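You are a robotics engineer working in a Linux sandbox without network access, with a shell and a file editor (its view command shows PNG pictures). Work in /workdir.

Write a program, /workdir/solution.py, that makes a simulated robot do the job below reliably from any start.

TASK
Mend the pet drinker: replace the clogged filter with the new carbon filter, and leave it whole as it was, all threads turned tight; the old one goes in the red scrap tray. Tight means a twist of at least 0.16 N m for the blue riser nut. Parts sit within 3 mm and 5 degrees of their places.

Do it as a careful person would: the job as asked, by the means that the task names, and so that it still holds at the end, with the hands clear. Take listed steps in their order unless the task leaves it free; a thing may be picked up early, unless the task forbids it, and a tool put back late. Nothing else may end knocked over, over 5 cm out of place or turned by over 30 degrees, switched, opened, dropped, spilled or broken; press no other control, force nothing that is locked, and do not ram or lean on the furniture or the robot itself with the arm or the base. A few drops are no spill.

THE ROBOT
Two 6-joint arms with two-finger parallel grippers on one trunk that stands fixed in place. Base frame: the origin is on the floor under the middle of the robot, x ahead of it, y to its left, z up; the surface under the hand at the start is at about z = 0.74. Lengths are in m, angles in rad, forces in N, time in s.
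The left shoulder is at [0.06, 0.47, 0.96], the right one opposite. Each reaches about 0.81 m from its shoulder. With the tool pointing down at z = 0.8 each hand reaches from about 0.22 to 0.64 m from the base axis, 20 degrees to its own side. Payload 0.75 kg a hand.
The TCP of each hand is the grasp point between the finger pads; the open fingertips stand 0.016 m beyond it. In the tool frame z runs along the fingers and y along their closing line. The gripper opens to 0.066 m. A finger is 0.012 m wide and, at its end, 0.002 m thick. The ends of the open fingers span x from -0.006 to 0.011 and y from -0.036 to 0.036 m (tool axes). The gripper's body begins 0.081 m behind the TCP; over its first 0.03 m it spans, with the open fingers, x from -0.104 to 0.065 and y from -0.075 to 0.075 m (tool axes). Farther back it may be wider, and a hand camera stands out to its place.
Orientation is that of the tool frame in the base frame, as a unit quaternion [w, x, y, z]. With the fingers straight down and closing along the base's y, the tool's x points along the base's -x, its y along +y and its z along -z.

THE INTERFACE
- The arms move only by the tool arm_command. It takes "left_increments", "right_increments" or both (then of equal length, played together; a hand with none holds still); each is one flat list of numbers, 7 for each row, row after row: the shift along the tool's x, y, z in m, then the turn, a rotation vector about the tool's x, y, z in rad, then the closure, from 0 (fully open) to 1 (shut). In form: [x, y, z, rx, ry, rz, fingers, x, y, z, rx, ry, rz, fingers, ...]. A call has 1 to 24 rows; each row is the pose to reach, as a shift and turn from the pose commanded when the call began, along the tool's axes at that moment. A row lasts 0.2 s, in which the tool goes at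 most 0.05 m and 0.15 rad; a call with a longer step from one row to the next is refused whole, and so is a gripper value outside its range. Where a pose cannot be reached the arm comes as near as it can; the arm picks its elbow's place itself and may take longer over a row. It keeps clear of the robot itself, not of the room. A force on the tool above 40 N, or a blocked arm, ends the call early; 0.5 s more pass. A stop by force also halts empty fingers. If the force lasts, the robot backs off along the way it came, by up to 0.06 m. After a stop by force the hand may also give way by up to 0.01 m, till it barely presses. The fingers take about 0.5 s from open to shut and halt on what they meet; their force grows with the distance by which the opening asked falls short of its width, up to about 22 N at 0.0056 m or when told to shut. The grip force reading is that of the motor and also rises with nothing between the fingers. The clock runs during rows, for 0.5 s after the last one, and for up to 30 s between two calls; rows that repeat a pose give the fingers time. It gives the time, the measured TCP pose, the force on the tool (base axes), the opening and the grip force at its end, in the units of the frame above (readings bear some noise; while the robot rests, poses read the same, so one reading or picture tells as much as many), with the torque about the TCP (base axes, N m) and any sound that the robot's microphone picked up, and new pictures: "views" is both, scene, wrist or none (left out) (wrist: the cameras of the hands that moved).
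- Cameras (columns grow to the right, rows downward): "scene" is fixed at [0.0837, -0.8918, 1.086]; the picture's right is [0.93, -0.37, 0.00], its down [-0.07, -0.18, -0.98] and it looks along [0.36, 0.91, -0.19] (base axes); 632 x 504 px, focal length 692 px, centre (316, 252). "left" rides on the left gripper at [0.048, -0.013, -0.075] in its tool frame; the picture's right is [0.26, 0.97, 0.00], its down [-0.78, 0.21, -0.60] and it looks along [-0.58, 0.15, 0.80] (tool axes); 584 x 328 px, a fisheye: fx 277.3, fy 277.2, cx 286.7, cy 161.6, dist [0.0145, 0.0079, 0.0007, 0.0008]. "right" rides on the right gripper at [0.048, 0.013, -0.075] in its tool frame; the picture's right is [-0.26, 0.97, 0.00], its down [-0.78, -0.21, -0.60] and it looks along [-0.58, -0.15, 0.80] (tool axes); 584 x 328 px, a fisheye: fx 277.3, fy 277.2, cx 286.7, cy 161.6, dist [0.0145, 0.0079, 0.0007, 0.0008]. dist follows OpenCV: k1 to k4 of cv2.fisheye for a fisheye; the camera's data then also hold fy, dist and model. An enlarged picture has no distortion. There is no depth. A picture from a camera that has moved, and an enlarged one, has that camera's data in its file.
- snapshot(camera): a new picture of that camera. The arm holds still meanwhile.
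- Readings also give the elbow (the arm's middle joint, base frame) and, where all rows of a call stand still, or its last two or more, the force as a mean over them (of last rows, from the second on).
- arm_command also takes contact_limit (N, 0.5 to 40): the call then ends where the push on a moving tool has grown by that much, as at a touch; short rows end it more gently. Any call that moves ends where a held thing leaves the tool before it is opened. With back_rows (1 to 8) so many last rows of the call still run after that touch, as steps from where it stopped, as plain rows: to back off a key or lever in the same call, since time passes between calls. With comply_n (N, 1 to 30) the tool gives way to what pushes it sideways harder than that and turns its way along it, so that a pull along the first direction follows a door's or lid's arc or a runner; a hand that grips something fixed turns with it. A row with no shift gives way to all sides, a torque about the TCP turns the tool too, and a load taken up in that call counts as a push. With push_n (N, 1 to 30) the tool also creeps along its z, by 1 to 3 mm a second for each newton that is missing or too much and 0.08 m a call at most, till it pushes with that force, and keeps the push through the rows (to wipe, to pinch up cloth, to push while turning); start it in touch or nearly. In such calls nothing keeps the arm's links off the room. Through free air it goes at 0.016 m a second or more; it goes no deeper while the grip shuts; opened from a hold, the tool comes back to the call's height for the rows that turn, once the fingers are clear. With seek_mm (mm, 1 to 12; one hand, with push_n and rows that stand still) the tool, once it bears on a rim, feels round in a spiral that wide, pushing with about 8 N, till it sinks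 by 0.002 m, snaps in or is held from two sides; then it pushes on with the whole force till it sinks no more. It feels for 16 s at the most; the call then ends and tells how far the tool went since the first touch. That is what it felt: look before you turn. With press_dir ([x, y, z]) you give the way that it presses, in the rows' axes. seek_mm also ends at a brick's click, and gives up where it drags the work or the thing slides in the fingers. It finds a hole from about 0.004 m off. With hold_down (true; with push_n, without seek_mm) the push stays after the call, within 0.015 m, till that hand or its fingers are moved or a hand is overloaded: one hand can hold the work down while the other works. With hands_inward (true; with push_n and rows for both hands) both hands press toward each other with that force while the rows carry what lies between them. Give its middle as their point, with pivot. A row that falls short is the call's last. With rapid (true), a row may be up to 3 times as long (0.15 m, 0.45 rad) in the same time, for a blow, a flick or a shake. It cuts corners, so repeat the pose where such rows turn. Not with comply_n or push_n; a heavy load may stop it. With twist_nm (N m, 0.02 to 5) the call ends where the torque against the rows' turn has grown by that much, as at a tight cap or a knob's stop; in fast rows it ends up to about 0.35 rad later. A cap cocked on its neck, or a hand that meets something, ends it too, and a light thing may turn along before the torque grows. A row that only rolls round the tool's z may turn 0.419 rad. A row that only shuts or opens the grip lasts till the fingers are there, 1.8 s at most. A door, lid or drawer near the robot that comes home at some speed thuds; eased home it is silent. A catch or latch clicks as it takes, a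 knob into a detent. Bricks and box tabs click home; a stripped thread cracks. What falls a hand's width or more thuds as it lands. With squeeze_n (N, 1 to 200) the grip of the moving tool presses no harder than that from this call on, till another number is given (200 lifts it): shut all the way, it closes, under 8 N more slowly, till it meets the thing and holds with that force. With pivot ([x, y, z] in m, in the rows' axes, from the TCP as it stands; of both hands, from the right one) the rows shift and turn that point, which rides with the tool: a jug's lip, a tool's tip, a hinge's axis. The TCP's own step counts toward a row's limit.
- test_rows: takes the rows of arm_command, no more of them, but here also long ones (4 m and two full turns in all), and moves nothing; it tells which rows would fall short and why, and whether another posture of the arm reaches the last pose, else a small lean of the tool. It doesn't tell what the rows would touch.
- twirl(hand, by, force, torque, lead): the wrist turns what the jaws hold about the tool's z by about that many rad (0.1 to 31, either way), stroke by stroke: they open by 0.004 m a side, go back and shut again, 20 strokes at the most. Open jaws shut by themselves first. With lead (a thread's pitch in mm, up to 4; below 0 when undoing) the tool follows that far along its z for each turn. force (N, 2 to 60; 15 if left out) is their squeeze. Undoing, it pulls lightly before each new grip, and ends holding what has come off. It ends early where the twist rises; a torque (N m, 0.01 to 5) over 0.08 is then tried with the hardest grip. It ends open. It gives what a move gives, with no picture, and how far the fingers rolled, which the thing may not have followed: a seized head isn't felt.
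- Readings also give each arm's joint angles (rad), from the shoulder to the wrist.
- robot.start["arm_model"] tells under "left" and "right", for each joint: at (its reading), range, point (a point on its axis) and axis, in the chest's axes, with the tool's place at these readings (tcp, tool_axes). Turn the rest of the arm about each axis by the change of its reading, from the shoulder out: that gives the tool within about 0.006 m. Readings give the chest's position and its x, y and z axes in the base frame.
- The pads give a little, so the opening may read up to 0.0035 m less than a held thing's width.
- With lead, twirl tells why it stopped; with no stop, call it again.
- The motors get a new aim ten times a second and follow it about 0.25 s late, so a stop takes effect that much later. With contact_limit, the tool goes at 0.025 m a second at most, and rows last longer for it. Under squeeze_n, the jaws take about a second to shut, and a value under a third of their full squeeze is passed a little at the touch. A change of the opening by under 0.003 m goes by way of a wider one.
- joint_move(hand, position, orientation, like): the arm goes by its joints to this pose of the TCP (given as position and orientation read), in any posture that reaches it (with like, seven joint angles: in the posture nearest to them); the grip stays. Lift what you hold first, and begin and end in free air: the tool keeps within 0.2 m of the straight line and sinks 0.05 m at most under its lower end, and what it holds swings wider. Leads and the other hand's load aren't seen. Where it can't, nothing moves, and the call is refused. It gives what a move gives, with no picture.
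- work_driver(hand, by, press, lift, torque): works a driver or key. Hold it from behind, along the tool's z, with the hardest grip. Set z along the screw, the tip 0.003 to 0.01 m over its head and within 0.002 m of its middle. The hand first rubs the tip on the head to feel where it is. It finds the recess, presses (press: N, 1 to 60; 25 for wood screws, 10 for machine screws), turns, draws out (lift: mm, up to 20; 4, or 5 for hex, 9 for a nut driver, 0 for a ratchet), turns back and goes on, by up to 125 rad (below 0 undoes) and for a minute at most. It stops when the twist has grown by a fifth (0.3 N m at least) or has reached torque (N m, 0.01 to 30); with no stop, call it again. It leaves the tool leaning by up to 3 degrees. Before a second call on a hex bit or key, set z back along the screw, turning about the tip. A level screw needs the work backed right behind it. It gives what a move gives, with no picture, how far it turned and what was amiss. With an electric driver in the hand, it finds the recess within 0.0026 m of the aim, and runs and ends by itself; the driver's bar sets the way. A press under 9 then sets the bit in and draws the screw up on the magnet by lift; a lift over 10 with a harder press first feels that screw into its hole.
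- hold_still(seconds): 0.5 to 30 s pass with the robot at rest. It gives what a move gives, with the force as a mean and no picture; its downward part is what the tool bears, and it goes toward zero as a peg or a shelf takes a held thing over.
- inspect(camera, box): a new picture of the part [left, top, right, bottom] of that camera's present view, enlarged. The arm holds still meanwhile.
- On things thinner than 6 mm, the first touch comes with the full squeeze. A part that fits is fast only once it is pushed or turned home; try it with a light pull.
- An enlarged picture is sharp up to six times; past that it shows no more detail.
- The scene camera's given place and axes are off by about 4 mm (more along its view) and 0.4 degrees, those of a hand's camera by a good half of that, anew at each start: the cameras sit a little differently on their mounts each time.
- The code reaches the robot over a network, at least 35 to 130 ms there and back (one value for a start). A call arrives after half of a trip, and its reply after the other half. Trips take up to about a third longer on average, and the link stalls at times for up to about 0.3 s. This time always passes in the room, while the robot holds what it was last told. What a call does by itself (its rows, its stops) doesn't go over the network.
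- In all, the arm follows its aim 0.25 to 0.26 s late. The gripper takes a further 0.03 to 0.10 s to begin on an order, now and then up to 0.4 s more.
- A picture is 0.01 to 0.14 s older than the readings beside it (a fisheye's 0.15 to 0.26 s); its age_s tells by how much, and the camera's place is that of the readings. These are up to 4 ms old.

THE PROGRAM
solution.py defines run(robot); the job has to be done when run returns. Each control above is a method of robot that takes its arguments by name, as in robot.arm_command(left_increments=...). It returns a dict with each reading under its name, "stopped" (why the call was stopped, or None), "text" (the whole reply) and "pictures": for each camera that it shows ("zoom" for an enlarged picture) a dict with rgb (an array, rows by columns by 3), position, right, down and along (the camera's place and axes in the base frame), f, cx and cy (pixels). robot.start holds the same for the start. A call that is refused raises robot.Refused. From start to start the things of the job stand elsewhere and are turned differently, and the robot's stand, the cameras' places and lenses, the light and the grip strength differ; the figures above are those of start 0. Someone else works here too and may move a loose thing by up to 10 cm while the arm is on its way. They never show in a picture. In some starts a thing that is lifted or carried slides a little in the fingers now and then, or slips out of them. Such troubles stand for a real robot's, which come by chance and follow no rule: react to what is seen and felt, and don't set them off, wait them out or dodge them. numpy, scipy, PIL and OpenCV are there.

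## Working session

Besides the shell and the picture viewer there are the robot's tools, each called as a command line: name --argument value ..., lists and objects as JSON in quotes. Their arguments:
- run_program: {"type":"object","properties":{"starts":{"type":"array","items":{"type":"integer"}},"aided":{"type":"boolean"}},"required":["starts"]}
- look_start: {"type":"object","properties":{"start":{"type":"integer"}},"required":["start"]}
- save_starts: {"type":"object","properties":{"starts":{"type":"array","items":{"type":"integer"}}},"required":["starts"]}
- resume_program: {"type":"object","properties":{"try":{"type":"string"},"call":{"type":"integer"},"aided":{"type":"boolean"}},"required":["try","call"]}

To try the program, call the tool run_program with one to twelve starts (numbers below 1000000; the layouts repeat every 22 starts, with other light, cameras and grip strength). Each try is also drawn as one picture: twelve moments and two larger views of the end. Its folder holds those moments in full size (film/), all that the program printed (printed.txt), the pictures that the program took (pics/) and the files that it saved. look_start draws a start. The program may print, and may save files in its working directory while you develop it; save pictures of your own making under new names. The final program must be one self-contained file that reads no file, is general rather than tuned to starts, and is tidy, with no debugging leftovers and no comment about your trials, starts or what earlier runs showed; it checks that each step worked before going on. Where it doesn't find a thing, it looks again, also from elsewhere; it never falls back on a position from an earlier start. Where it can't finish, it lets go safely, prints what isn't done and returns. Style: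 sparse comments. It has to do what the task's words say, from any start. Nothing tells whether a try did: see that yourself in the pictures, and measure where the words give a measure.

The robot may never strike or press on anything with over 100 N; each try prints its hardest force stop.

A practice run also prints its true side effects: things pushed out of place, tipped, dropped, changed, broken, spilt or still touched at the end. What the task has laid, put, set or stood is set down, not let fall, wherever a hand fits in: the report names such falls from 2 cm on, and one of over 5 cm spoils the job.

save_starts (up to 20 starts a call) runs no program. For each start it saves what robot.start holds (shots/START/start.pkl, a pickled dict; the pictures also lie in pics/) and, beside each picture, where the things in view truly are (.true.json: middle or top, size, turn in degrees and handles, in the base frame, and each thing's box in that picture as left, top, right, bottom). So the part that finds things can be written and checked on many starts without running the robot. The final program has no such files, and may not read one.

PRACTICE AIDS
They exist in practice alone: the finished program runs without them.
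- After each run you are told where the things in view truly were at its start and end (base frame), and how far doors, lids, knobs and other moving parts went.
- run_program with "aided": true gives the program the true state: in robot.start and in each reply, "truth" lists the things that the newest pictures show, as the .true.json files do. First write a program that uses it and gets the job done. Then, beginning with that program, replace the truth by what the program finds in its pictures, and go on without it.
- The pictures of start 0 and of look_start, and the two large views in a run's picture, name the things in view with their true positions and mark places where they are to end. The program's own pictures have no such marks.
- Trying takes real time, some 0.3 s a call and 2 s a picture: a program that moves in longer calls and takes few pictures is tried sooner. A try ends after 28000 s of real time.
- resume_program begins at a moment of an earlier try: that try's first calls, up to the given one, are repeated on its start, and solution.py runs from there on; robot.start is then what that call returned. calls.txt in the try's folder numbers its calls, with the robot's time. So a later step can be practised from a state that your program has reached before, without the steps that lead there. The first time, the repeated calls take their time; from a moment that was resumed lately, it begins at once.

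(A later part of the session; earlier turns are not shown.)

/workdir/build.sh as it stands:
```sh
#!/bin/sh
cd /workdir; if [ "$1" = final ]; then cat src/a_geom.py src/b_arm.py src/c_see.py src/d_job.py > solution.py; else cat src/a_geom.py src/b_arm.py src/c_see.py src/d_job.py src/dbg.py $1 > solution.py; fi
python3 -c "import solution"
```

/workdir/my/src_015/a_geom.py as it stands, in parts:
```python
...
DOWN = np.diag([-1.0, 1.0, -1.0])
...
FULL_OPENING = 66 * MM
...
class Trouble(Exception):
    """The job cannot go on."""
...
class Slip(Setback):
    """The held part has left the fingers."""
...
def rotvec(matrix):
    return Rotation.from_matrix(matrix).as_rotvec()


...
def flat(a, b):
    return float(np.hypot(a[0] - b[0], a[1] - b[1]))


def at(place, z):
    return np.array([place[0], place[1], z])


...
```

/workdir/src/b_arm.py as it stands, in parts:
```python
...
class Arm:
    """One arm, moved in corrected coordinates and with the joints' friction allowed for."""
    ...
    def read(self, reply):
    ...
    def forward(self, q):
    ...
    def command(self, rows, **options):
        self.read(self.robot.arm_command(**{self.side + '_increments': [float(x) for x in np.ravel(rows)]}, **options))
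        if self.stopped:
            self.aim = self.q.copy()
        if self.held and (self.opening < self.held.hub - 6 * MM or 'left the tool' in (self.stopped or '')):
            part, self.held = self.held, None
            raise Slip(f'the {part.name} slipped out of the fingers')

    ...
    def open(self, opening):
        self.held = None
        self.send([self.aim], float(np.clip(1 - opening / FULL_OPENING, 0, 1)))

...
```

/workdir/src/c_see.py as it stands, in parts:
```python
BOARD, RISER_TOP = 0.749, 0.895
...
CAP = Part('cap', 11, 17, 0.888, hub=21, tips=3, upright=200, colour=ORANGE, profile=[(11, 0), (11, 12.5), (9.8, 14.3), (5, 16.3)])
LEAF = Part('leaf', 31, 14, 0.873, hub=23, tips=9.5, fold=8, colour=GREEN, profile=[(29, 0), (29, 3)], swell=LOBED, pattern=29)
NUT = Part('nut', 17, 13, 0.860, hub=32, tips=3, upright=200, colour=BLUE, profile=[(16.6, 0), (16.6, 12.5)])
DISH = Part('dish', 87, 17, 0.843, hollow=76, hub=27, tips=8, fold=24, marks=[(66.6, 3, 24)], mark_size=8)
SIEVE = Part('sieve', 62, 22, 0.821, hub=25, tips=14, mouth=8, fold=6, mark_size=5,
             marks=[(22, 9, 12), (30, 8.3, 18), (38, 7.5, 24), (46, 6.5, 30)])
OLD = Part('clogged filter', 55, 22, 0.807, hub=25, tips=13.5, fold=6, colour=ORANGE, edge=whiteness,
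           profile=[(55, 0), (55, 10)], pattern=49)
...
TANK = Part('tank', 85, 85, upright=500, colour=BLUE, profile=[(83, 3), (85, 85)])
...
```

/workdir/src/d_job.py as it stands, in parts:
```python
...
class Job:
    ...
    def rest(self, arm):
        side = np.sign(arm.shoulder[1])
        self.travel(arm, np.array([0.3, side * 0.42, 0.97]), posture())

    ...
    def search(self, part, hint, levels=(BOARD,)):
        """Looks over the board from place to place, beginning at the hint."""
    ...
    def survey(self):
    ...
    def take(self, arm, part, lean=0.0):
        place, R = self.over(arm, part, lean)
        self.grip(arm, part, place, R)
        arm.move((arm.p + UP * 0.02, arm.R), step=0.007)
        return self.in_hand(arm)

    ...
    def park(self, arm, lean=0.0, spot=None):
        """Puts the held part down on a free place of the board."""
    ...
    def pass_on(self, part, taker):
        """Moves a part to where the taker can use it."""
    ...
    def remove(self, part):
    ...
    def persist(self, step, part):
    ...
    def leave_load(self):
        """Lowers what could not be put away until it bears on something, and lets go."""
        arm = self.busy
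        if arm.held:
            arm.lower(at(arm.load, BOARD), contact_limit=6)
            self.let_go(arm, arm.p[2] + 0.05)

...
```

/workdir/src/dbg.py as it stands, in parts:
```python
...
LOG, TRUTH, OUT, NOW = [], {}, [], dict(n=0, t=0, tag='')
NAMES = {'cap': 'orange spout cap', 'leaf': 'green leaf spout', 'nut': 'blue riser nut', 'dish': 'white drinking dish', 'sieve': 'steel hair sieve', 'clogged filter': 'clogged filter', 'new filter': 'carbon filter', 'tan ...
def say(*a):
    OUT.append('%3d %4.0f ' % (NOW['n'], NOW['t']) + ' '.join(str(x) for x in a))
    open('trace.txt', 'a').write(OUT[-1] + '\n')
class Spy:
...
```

```bash
cd /workdir && rm -rf my/src_018 && cp -r src my/src_018 && ./build.sh final && grep -n -B14 -A26 ' cinch' runs/018_start7/trace.txt | cut -c1-200; grep -n -A8 ' unscrew' runs/018_start7/trace.txt | cut -c1-200
```

```text
475-343  594       . l 2 [426.4  46.2 884.1] j7 2.84 op 32.6 F [2.4, -3.4, 8.4] Tz -0.05
476-344  599       . l 20 [426.7  46.8 882.4] j7 -2.84 op 32.5 F [-1.9, 2.1, 2.2] Tz 0.09
477-344  599   regrip_nut 2.85 0.865
478-345  600       . l 1 [426.4  47.3 880.5] j7 -2.84 op 51.5 F [-1.6, 0.9, 0.0] Tz 0.04
479-346  605       . l 20 [426.   47.8 878.1] j7 2.84 op 51.5 F [-0.7, 0.4, 1.1] Tz -0.05
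480-347  605     see dish [425.8  47.5 843. ] (array([ 0. , -0.2,  0.4]), array([-0.4,  0.4]), 'yaw 5.5 sup 1.00') ([0.426, 0.055, 0.852], -84.0, 0) 0.2s
481-347  605     see nut [425.8  47.3 864.6] (array([-0.5,  0.3, -2.1]), array([ 0., -0.]), 'yaw -39.6 sup 0.75') ([0.426, 0.055, 0.868], -119.0, 0) 0.3s
482-348  606       . l 2 [425.9  47.8 878.2] j7 2.85 op 51.5 F [1.8, -2.8, -1.0] Tz -0.05
483-349  607       . l 2 [425.9  48.  879.3] j7 2.84 op 51.5 F [1.3, -1.5, -1.0] Tz 0.02
484-350  608       . l 2 [425.8  48.  879.6] j7 2.84 op 51.5 F [0.9, -0.9, -1.3] Tz 0.06
485-351  609       . l 1 [425.3  47.7 879.8] j7 2.84 op 32.3 F [-0.3, -0.7, -1.0] Tz -0.02
486-352  610       . l 2 [425.3  47.7 879.8] j7 2.84 op 32.3 F [4.3, -6.9, 0.7] Tz -0.01
487-353  615    !! stopped in row 15 (left hand): the torque grew by the amount asked; the commanded pose is now the measured one 
488-353  615       . l 20 [423.9  49.1 878.7] j7 -1.06 op 31.9 F [1.5, -0.4, 2.1] Tz -0.22
489:353  615   cinch 0.34 0.863
490-354  616       . l 2 [423.9  49.1 878.7] j7 -1.06 op 31.9 F [-1.6, 2.5, 5.2] Tz -0.09
491-355  617       . l 2 [424.   49.1 878.6] j7 -1.10 op 31.9 F [-0.4, 0.5, 8.3] Tz 0.28
492-356  618       . l 2 [423.9  49.1 878.6] j7 -1.15 op 31.9 F [-2.0, 1.8, 7.2] Tz 0.29
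493-357  619       . l 2 [423.9  49.2 878.6] j7 -1.20 op 31.9 F [-2.1, 2.0, 5.6] Tz 0.37
494-358  619     see dish [425.8  47.3 843. ] (array([-1.2,  1.7,  0.1]), array([-0.4, -0.2]), 'yaw 3.2 sup 1.00') ([0.425, 0.056, 0.851], -86.0, 0) 0.2s
495-359  620       . l 2 [423.9  49.1 878.5] j7 -1.25 op 31.9 F [-1.5, 0.8, 7.5] Tz 0.41
496-359  620   let_go left 0.935
497-360  621       . l 1 [424.1  48.3 875.8] j7 -1.27 op 46.1 F [-0.5, -0.4, 1.6] Tz 0.04
498-361  623       . l 5 [423.5  49.5 928.3] j7 -1.27 op 46.1 F [0.0, 0.3, -1.7] Tz -0.02
499-362  624       . l 1 [423.2  49.6 930.3] j7 -1.27 op 65.8 F [-1.2, 0.4, -1.8] Tz 0.02
500-363  626       . l 9 [424.8  48.  934.9] j7 0.88 op 65.8 F [2.8, -3.5, 1.3] Tz -0.02
501-363  626   over_tank
502-364  626     see dish [424.6  49.  843. ] (array([ 0.3, -0.1,  0.2]), array([0., 0.]), 'yaw 3.9 sup 1.00') ([0.425, 0.056, 0.851], -87.0, 0) 0.1s
503-364  626     see nut [424.8  49.  863. ] (array([ 0.4,  0.5, -2.1]), array([-0.,  0.]), 'yaw -20.5 sup 0.95') ([0.425, 0.057, 0.866], 13.0, 0) 0.1s
504-364  626 fit leaf
505-364  626   over left leaf 0.0
506-365  631       . l 19 [389.1 387.1 816.6] j7 0.31 op 65.8 F [2.9, -0.9, -1.4] Tz 0.05
507-366  631     see leaf [388.5 390.  749. ] (array([-0.8,  0.9,  1.6]), array([ 3.3, -0.4]), 'yaw 0.2 sup 1.00') ([0.389, 0.393, 0.756], -87.0, 0) 0.3s
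508-366  631   grip left leaf [0.388, 0.391, 0.751] 
509-367  633       . l 5 [387.6 390.5 781.7] j7 0.34 op 43.0 F [0.3, 0.1, 1.7] Tz 0.0
510-368  634       . l 3 [388.6 391.6 775.1] j7 0.34 op 43.0 F [0.0, 0.5, 0.5] Tz -0.02
511-369  635       . l 1 [388.6 391.7 775. ] j7 0.34 op 22.7 F [0.7, 1.3, 4.3] Tz 0.04
512-370  636       . l 4 [388.  390.9 795. ] j7 0.33 op 22.7 F [-0.7, -0.5, -2.3] Tz 0.08
513-371  636     see leaf [387.1 390.1 770.6] (array([1.3, 1. , 0.1]), array([3.2, 2.2]), 'yaw -0.2 sup 0.98') ([0.388, 0.394, 0.776], -87.0, 1) 0.2s
514-371  636   slip_on leaf 
515-372  641       . l 20 [420.4  50.6 924.9] j7 0.92 op 22.7 F [-4.1, 5.8, -0.9] Tz -0.05
88: 61  100   unscrew 0.86
89- 62  102       . l 9 [429.3  44.6 878. ] j7 1.50 op 32.5 F [0.6, -1.0, 0.6] Tz -0.13
90- 63  104       . l 6 [429.5  44.5 878.4] j7 2.85 op 32.5 F [0.9, -2.2, -3.0] Tz -0.09
91- 63  104   regrip_nut -2.85 0.861
92- 64  104       . l 1 [430.9  44.5 877.8] j7 2.86 op 51.9 F [5.4, -5.6, -0.8] Tz -0.04
93- 65  109       . l 21 [429.3  44.9 878.2] j7 -2.85 op 51.9 F [1.2, -0.4, -0.2] Tz 0.06
94- 66  109     see dish [430.2  45.3 843. ] (array([-0.8, -0.2,  0.3]), array([-0.7,  0.1]), 'yaw 14.6 sup 1.00') ([0.43, 0.052, 0.852], -90.0, 0) 0.2s
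95- 66  109     see nut [429.4  45.  860.6] (array([-0.9,  0.1,  0.9]), array([0.1, 0. ]), 'yaw -14.8 sup 0.79') ([0.43, 0.052, 0.867], 22.0, 0) 0.2s
96- 67  111       . l 1 [429.4  44.8 878.4] j7 -2.85 op 32.8 F [1.8, -3.4, 1.2] Tz -0.05
```

View /workdir/runs/018_start11/film.png

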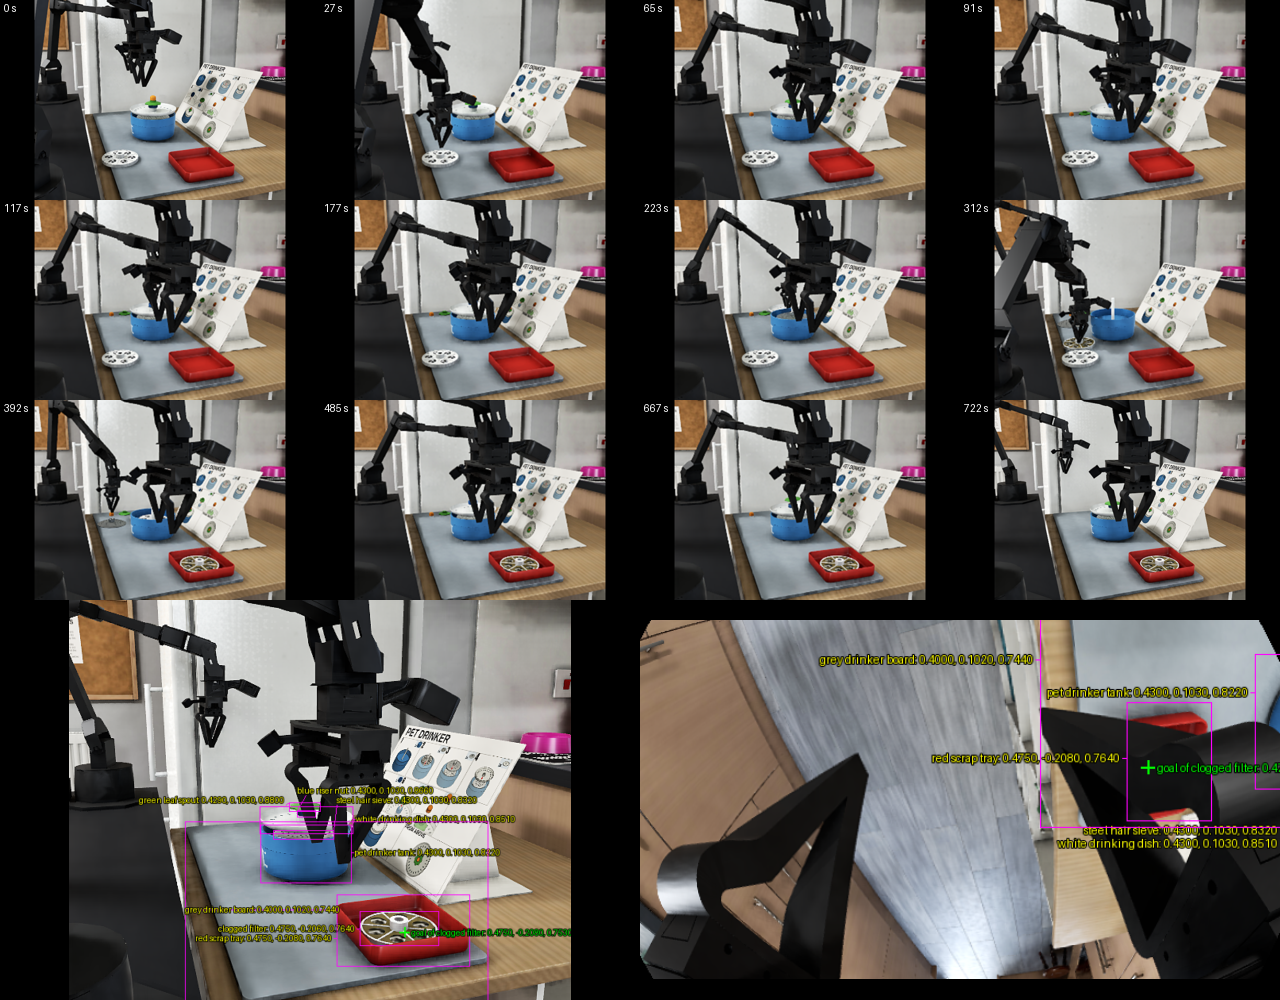

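```bash
cd /workdir && cat > my/sum.py <<'E'
import glob,re,sys
for r in sorted(glob.glob('runs/%s/trace.txt'%sys.argv[1])):
    L=open(r).read().split('\n'); out=[]
    for i,l in enumerate(L):
        if re.search(r'  cinch ',l):
            T=[]
            for k in L[i+1:]:
                if re.search('let_go|cinch|regrip|TROUBLE',k): break
                g=re.search(r'Tz (\S+)',k)
                if g: T.append(g[1])
            out.append('cinch %s: %s'%(l.split()[3],' '.join(T[1:])))
    ins=[]
    for i,l in enumerate(L):
        m=re.search(r'  slip_on (\w+)',l)
        if not m or 'TROUBLE' in l: continue
        a=[]
        for k in L[i+1:]:
            if re.search('let_go|TROUBLE',k): break
            if 'work_in' in k: a.append(0)
            if re.search(r'\. l 24 ',k) and a: a[-1]+=1
        ins.append('%s%s'%(m[1][:4],a))
    F=max(abs(float(x)) for x in re.findall(r'F \[.*?, .*?, (.*?)\]',' '.join(L)))
    print(r[5:-10].ljust(12),' '.join(ins),'maxFz',F,'|',' ; '.join(out))
E
python3 my/sum.py '018_*'; grep -h '!!' runs/018_*/trace.txt | sed 's/^.*!! //; s/row [0-9]*/row/' | sort | uniq -c | sort -rn | cut -c1-220
```

```text
018_start1   new[2] siev[3] dish[3] nut[1] leaf[2] cap[2] maxFz 16.1 | cinch 0.335: 0.28 0.31 0.38
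018_start10  new[2] siev[2] dish[2] nut[1] leaf[1] cap[2] maxFz 12.5 | cinch 0.34: 0.28 0.32 0.34 0.47
018_start11  new[3] siev[1] dish[1] nut[2] leaf[2] cap[2] maxFz 13.9 | cinch 0.335: 0.29 0.32 0.29 0.42
018_start12  new[1] siev[1] dish[2] nut[1, 2] leaf[1] cap[1] maxFz 13.3 | cinch 0.34: 0.3 0.37 0.33
018_start13  new[4] siev[3] dish[4] nut[1] leaf[3] cap[2] maxFz 13.8 | cinch 0.33: 0.21 0.31 0.35 0.4
018_start14  new[2] siev[2] dish[2] nut[2] leaf[2] cap[2] maxFz 11.0 | cinch 0.325: 0.27 0.21 0.26 0.32 0.4
018_start18  new[2] siev[1] dish[2] nut[2] leaf[2] cap[2] maxFz 15.4 | cinch 0.33: 0.18 0.28 0.38
018_start21  new[2] siev[2] dish[4] nut[2] leaf[1] cap[3] maxFz 12.9 | cinch 0.32: 0.24 0.33 0.35
018_start4   new[3] siev[2] dish[2] nut[2] leaf[1] cap[1] maxFz 14.0 | cinch 0.32: 0.25 0.31 0.18 0.26 0.27 0.25 0.35 0.46
018_start5   new[2] siev[1] dish[1] nut[1, 2] leaf[1] cap[1] maxFz 13.5 | cinch 0.32: 0.28 0.3 0.36
018_start6   new[2] siev[1] dish[2] nut[2] leaf[2] cap[2] maxFz 14.7 | cinch 0.32: 0.22 0.29 0.41
018_start7   new[2] siev[2] dish[1] nut[1] leaf[1] cap[1] maxFz 14.5 | cinch 0.34: 0.28 0.29 0.37 0.41
     12 stopped in row (left hand): the torque grew by the amount asked; the commanded pose is now the measured one 
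     12 stopped in row (left hand): the force on the tool changed by as much as was asked; the commanded pose now lies on the row's line, as far along as the tool got 
     12 None heard: snap
     12 None heard: pop
```

```bash
cd /workdir && grep -n -B7 -A22 'TROUBLE in \(remove\|fit\)' runs/018_start5/trace.txt | cut -c1-190
```

```text
34- 25   48   draw_off
35- 26   49       . l 4 [481.6 154.8 926.9] j7 0.66 op 20.6 F [0.3, 0.9, -1.0] Tz 0.03
36- 26   49   park left
37- 26   49   set_down left [0.374, 0.486, 0.749] 
38- 27   54       . l 19 [375.9 484.6 808.4] j7 -0.05 op 0.0 F [1.3, -0.1, 1.5] Tz 0.03
39- 27   54   TROUBLE in set_down the cap slipped out of the fingers
40- 27   54   TROUBLE in park the cap slipped out of the fingers
41: 27   54 TROUBLE in remove the cap slipped out of the fingers
42- 27   54 free_hand
43- 28   54       . l 1 [374.5 484.5 807.4] j7 -0.05 op 29.8 F [0.1, -0.3, 0.6] Tz 0.01
44- 29   56       . l 6 [373.6 485.3 867.4] j7 -0.08 op 29.8 F [-0.5, -0.3, -2.4] Tz 0.02
45- 29   56   locate cap
46- 29   56   search cap [0.375, 0.484, 0.789] 
47- 30   59       . l 9 [334.2 486.1 949.4] j7 -0.03 op 65.8 F [0.0, 0.1, -2.1] Tz 0.02
48- 31   59     see cap [375.3 484.4 749. ] (array([-1. , -2.9, -0.9]), array([-0.,  0.]), 'yaw 85.3 sup 1.00') ([0.376, 0.484, 0.757], -94.0, 0) 0.3s
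49- 31   59 remove cap
50- 31   59 remove leaf
51- 31   59   over_tank
52- 32   64       . l 18 [479.6 155.7 932.2] j7 0.65 op 65.8 F [-5.2, 3.9, -1.1] Tz -0.01
53- 33   64     see dish [481.5 154.4 843. ] (array([ 0.5, -0.3,  0.1]), array([0.1, 0. ]), 'yaw 13.2 sup 1.00') ([0.48, 0.152, 0.851], -90.0, 0) 0.1s
54- 33   64     see leaf [482.  154.1 878. ] (array([ 0.1,  0.4, -5.6]), array([1. , 0.9]), 'yaw -1.9 sup 0.98') ([0.48, 0.152, 0.88], -90.0, 0) 0.2s
55- 33   64   grip left leaf [0.482, 0.154, 0.873] 
56- 34   66       . l 4 [485.5 152.6 904.6] j7 0.65 op 43.0 F [1.2, -0.8, 1.4] Tz 0.01
57- 35   67       . l 3 [484.3 154.8 896.8] j7 0.65 op 43.0 F [5.4, -3.0, -0.3] Tz -0.03
58- 36   68       . l 2 [482.6 154.8 898.6] j7 0.65 op 43.0 F [-1.2, 0.9, -1.7] Tz 0.02
59- 37   69       . l 1 [482.8 153.5 899.2] j7 0.65 op 22.7 F [3.0, -2.9, -0.1] Tz 0.03
60- 38   71       . l 4 [483.1 153.4 907. ] j7 0.65 op 22.8 F [2.1, -0.5, -1.2] Tz 0.08
61- 38   71   draw_off
62- 39   73       . l 7 [481.6 153.4 932.7] j7 0.64 op 22.8 F [-0.2, 0.3, -2.7] Tz 0.01
63- 39   73   park left
--
199-138  250       . l 2 [479.2 157.2 851.7] j7 0.65 op 44.9 F [-0.1, -0.1, 1.2] Tz 0.03
200-139  252       . l 1 [478.1 156.5 850.9] j7 0.65 op 24.9 F [1.8, -1.0, 7.1] Tz 0.04
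201-140  253       . l 4 [478.1 156.5 855. ] j7 0.65 op 24.9 F [1.5, -1.2, -2.4] Tz -0.05
202-140  253   draw_off
203-141  255    !! stopped in row 6 (left hand): the force on the tool changed by as much as was asked; the commanded pose now lies on the row's line, as far along as the tool got 
204-141  255       . l 18 [473.8 157.3 868. ] j7 0.65 op 11.6 F [-1.3, 2.7, 1.2] Tz -0.04
205-141  255   TROUBLE in draw_off the sieve slipped out of the fingers
206:141  255 TROUBLE in remove the sieve slipped out of the fingers
207-141  255 free_hand
208-142  256       . l 1 [475.6 156.2 867.8] j7 0.65 op 29.5 F [0.1, -0.1, 0.4] Tz 0.03
209-143  258       . l 6 [476.3 155.7 923.5] j7 0.65 op 29.5 F [-0.7, 0.8, -1.4] Tz 0.01
210-143  258   locate sieve
211-143  258   over_tank
212-144  260       . l 6 [479.  156.6 936.2] j7 0.65 op 65.5 F [2.4, -1.7, -0.9] Tz 0.03
213-145  260     see tank [478.9 156.4 749. ] (array([-1.7,  1.8,  0.3]), array([-0., -0.]), 'yaw -0.7 sup 0.99') ([0.475, 0.156, 0.822], -87.0, 0) 0.3s
214-145  260     see sieve [477.2 158.2 826. ] (array([-0.5,  0.4, -4.3]), array([-0.3, -0.3]), 'yaw 16.8 sup 0.98') ([0.475, 0.156, 0.832], -101.0, 0) 0.1s
215-145  260 remove sieve
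216-145  260   over_tank
217-146  260     see tank [477.2 158.2 749. ] (array([-0.2,  0.3,  0.1]), array([-0., -0.]), 'yaw -2.9 sup 0.99') ([0.475, 0.156, 0.822], -87.0, 0) 0.2s
218-146  260     see sieve [477.  158.5 826. ] (array([-0.4,  0.1, -4.4]), array([-0.3, -0.3]), 'yaw 16.8 sup 1.00') ([0.475, 0.156, 0.832], -101.0, 0) 0.1s
219-146  260   grip left sieve [0.477, 0.159, 0.821] 
220-147  263       . l 8 [480.3 158.8 860.9] j7 0.65 op 44.7 F [0.8, -0.4, 2.3] Tz 0.0
221-148  264       . l 4 [475.4 158.1 852. ] j7 0.66 op 44.7 F [1.4, -0.5, 0.2] Tz 0.03
222-149  265       . l 2 [475.8 157.6 851.3] j7 0.65 op 44.7 F [1.0, -1.4, 0.8] Tz 0.01
223-150  266       . l 2 [476.4 158.4 851.2] j7 0.65 op 44.7 F [-1.0, -0.4, 0.7] Tz -0.07
224-151  267       . l 1 [476.5 158.4 851. ] j7 0.65 op 24.5 F [-0.1, 0.2, -0.1] Tz -0.06
225-152  268       . l 4 [476.1 158.7 854.8] j7 0.65 op 24.5 F [1.2, -1.5, -3.5] Tz 0.02
226-152  268   draw_off
227-153  273       . l 18 [473.9 160.9 936.2] j7 0.65 op 24.5 F [-0.6, -0.8, -2.3] Tz 0.01
228-153  273   park left
--
360-247  431     see sieve [355.  350.2 749. ] (array([-0.3,  0.6,  0.7]), array([0.2, 0.1]), 'yaw 16.4 sup 1.00') ([0.355, 0.35, 0.76], -101.0, 0) 0.3s
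361-247  431   grip left sieve [0.355, 0.351, 0.75] 
362-248  433       . l 5 [355.  350.7 785.9] j7 0.42 op 44.4 F [0.8, -0.7, 1.9] Tz -0.01
363-249  434       . l 3 [352.6 350.6 778.9] j7 0.42 op 44.4 F [0.1, 0.4, 1.0] Tz 0.01
364-250  435       . l 2 [353.9 350.5 778.9] j7 0.42 op 44.4 F [1.1, 0.7, 0.3] Tz 0.0
365-251  436       . l 1 [353.8 350.5 778.9] j7 0.42 op 24.2 F [0.2, 0.3, 1.9] Tz -0.02
366-252  437       . l 4 [354.4 350.  798.4] j7 0.42 op 0.0 F [-0.5, 0.1, -2.5] Tz 0.02
367:252  437 TROUBLE in fit the sieve slipped out of the fingers
368-252  437 free_hand
369-253  438       . l 1 [356.1 350.  799.7] j7 0.42 op 30.0 F [-0.7, 0.8, -1.5] Tz 0.0
370-254  440       . l 6 [356.  350.1 860.2] j7 0.42 op 30.0 F [-0.5, -0.5, -2.0] Tz -0.02
371-254  440   locate sieve
372-254  440   search sieve [0.355, 0.35, 0.769] 
373-255  443       . l 9 [314.1 348.7 951. ] j7 0.46 op 66.0 F [1.0, 0.1, -2.1] Tz -0.06
374-256  443     see sieve [355.2 350.4 749. ] (array([ 0.1, -2.1,  0.4]), array([-0., -0.]), 'yaw 15.7 sup 0.99') ([0.355, 0.348, 0.76], -102.0, 0) 0.4s
375-256  443 fit sieve
376-256  443   over_tank
377-257  447       . l 14 [476.5 161.4 933.1] j7 0.65 op 66.0 F [-4.7, 4.3, -1.1] Tz -0.06
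378-258  447     see tank [477.  158.6 749. ] (array([-0.3,  0. ,  0.4]), array([-0.,  0.]), 'yaw -5.1 sup 0.99') ([0.475, 0.156, 0.822], -87.0, 0) 0.3s
379-258  447   over left sieve 0.0
380-259  450       . l 14 [358.4 346.3 818.2] j7 0.41 op 66.0 F [3.6, -2.5, -0.5] Tz 0.02
381-260  450     see sieve [355.3 348.2 749. ] (array([-0.2,  0.6,  0.6]), array([0.1, 0.2]), 'yaw 15.4 sup 1.00') ([0.355, 0.348, 0.76], -102.0, 0) 0.2s
382-260  450   grip left sieve [0.355, 0.349, 0.75] 
383-261  452       . l 5 [355.5 347.3 787.8] j7 0.43 op 45.2 F [-0.1, -0.7, 1.7] Tz -0.03
384-262  454       . l 3 [354.1 348.2 780.9] j7 0.42 op 45.2 F [-0.5, -0.3, 1.3] Tz 0.01
385-263  455       . l 2 [354.1 348.6 780.8] j7 0.42 op 45.2 F [0.8, -0.4, 1.7] Tz 0.01
386-264  456       . l 2 [354.1 348.7 780.4] j7 0.42 op 45.2 F [-0.1, 0.0, 1.1] Tz -0.04
387-265  457       . l 1 [354.9 348.5 780.3] j7 0.43 op 24.2 F [0.7, -1.3, 2.8] Tz -0.01
388-266  458       . l 4 [353.5 349.7 799.4] j7 0.42 op 24.2 F [-0.2, 0.1, -2.1] Tz 0.0
389-267  458     see sieve [353.6 350.  768.7] (array([ 0.1, -0.4,  0.3]), array([0.4, 0.2]), 'yaw 15.4 sup 1.00') ([0.353, 0.348, 0.779], -102.0, 0) 0.1s
```

```bash
cd /workdir && python3 - <<'E'
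def sub(path, old, new):
    s=open(path).read(); assert s.count(old)==1,(path,old,s.count(old)); open(path,'w').write(s.replace(old,new))
sub('src/d_job.py',"np.array([0.3, side * 0.42, 0.97])","np.array([0.42, side * 0.45, 0.97])")
E
cat > my/drop.py <<'E'

DROP = dict(on=None, n=0, rng=None)
_send = Arm.send
def send(self, aims, closure=None, **options):
    job = DROP.get('job')
    if DROP['on'] and self.held and len(aims) > 8 and not options and DROP.get('travel'):
        feet = np.array([self.forward(q)[0] + self.shift_error + self.R @ self.foot for q in aims])
        d = np.linalg.norm(feet[:, :2] - job.tank, axis=1)
        lo, hi = DROP['on']
        ok = [k for k in range(2, min(len(aims), 21)) if lo <= d[k] <= hi and feet[k, 2] > BOARD + 0.05]
        if ok:
            k = DROP['rng'].choice(ok); DROP['on'] = None; part = self.held; self.held = None
            aims = (list(aims) + [aims[-1]] * 3)[:k + 2]
            p0, R0, _ = self.forward(self.aim); self.aim = aims[-1].copy()
            self.command([[*(R0.T @ (p - p0)), *rotvec(R0.T @ R), 1 if i < k - 1 else 1 - (part.hub + .008) / FULL_OPENING] for i, (p, R, _) in enumerate(map(self.forward, aims))])
            self.open(0)
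            DROP['last'] = part, d[k], feet[k, 2]
            raise Slip(f'the {part.name} slipped out of the fingers')
    return _send(self, aims, closure, **options)
Arm.send = send
_travel = Job.travel
def travel(self, *a):
    DROP['travel'] = True
    try: return _travel(self, *a)
    finally: DROP['travel'] = False
Job.travel = travel
_free = Job.free_hand
def free_hand(self):
    _free(self)
    if DROP.get('last'):
        part, d, z = DROP.pop('last'); TRUTH.pop(NAMES[part.name], None)
        pics = {}
        for cam in ('scene', self.busy.side): pics[cam] = self.robot.snapshot(camera=cam)['pictures'][cam]['rgb']
        T = TRUTH.get(NAMES[part.name]); DROP['n'] += 1; DROP['truth'] = T
        for cam, rgb in pics.items(): cv2.imwrite('drop%d_%s_%s.jpg' % (DROP['n'], part.name.split()[0], cam), rgb[..., ::-1])
        say('DROPPED', DROP['n'], part.name, 'at d %.0f z %.0f ->' % (d * 1e3, z * 1e3), T and ('d %.0f z %.0f tilt %s' % (1e3 * flat(T['centre'], TRUTH['pet drinker tank']['centre']), T['centre'][2] * 1e3, T.get('tilt')), T['centre']))
Job.free_hand = free_hand
E
cat > my/x4.py <<'E'
exec_marker = None
def run(robot):
    robot = Spy(robot)
    job = DROP['job'] = Job(robot); arm = job.left; rng = DROP['rng'] = np.random.default_rng(int(robot.start['left_position'][0] * 1e4))
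    def carry(part):
        if part in job.stack: return job.remove(part)
        if flat(job.loose[part], job.tank) < TANK.radius + part.radius: return job.pass_on(part, arm)
        if DROP['on']:
            job.take(arm, part)
            job.travel(arm, at(job.tank, RISER_TOP - part.mouth + .012) - DOWN @ arm.foot, DOWN)
            job.park(arm)
    _locate = job.locate
    def locate(part):
        T = DROP.get('truth')
        if T and (T.get('tilt', 0) > 25 or T['centre'][2] < .73): raise Trouble('tilted')
        _locate(part)
    job.locate = locate
    try:
        job.survey()
        for part, n in (CAP, 4), (LEAF, 4), (NUT, 3), (DISH, 2), (SIEVE, 2), (OLD, 2):
            for k in range(n):
                DROP['on'] = (0.0, 0.12) if rng.random() < .6 else (.12, .4)
                try:
                    job.persist(carry, part); say('RECOVERED', part.name)
                except Trouble as e:
                    say('LOST', part.name, e); job.loose.pop(part, None); job.stack = [p for p in job.stack if p is not part]
                    if arm.held: job.leave_load()
                    break
            else: continue
            if part.radius > .04 and flat((DROP.get('truth') or dict(centre=job.tank))['centre'], job.tank) < .11: break
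    except Exception: say(traceback.format_exc()); print(traceback.format_exc()[-300:])
    pickle.dump(LOG, open('log.pkl', 'wb'))
    print(' | '.join(l[9:] for l in OUT if l[9:].startswith('LOST')))
E
cat my/drop.py my/x4.py > my/x4all.py && ./build.sh my/x4all.py
```

```text
(no output)
```

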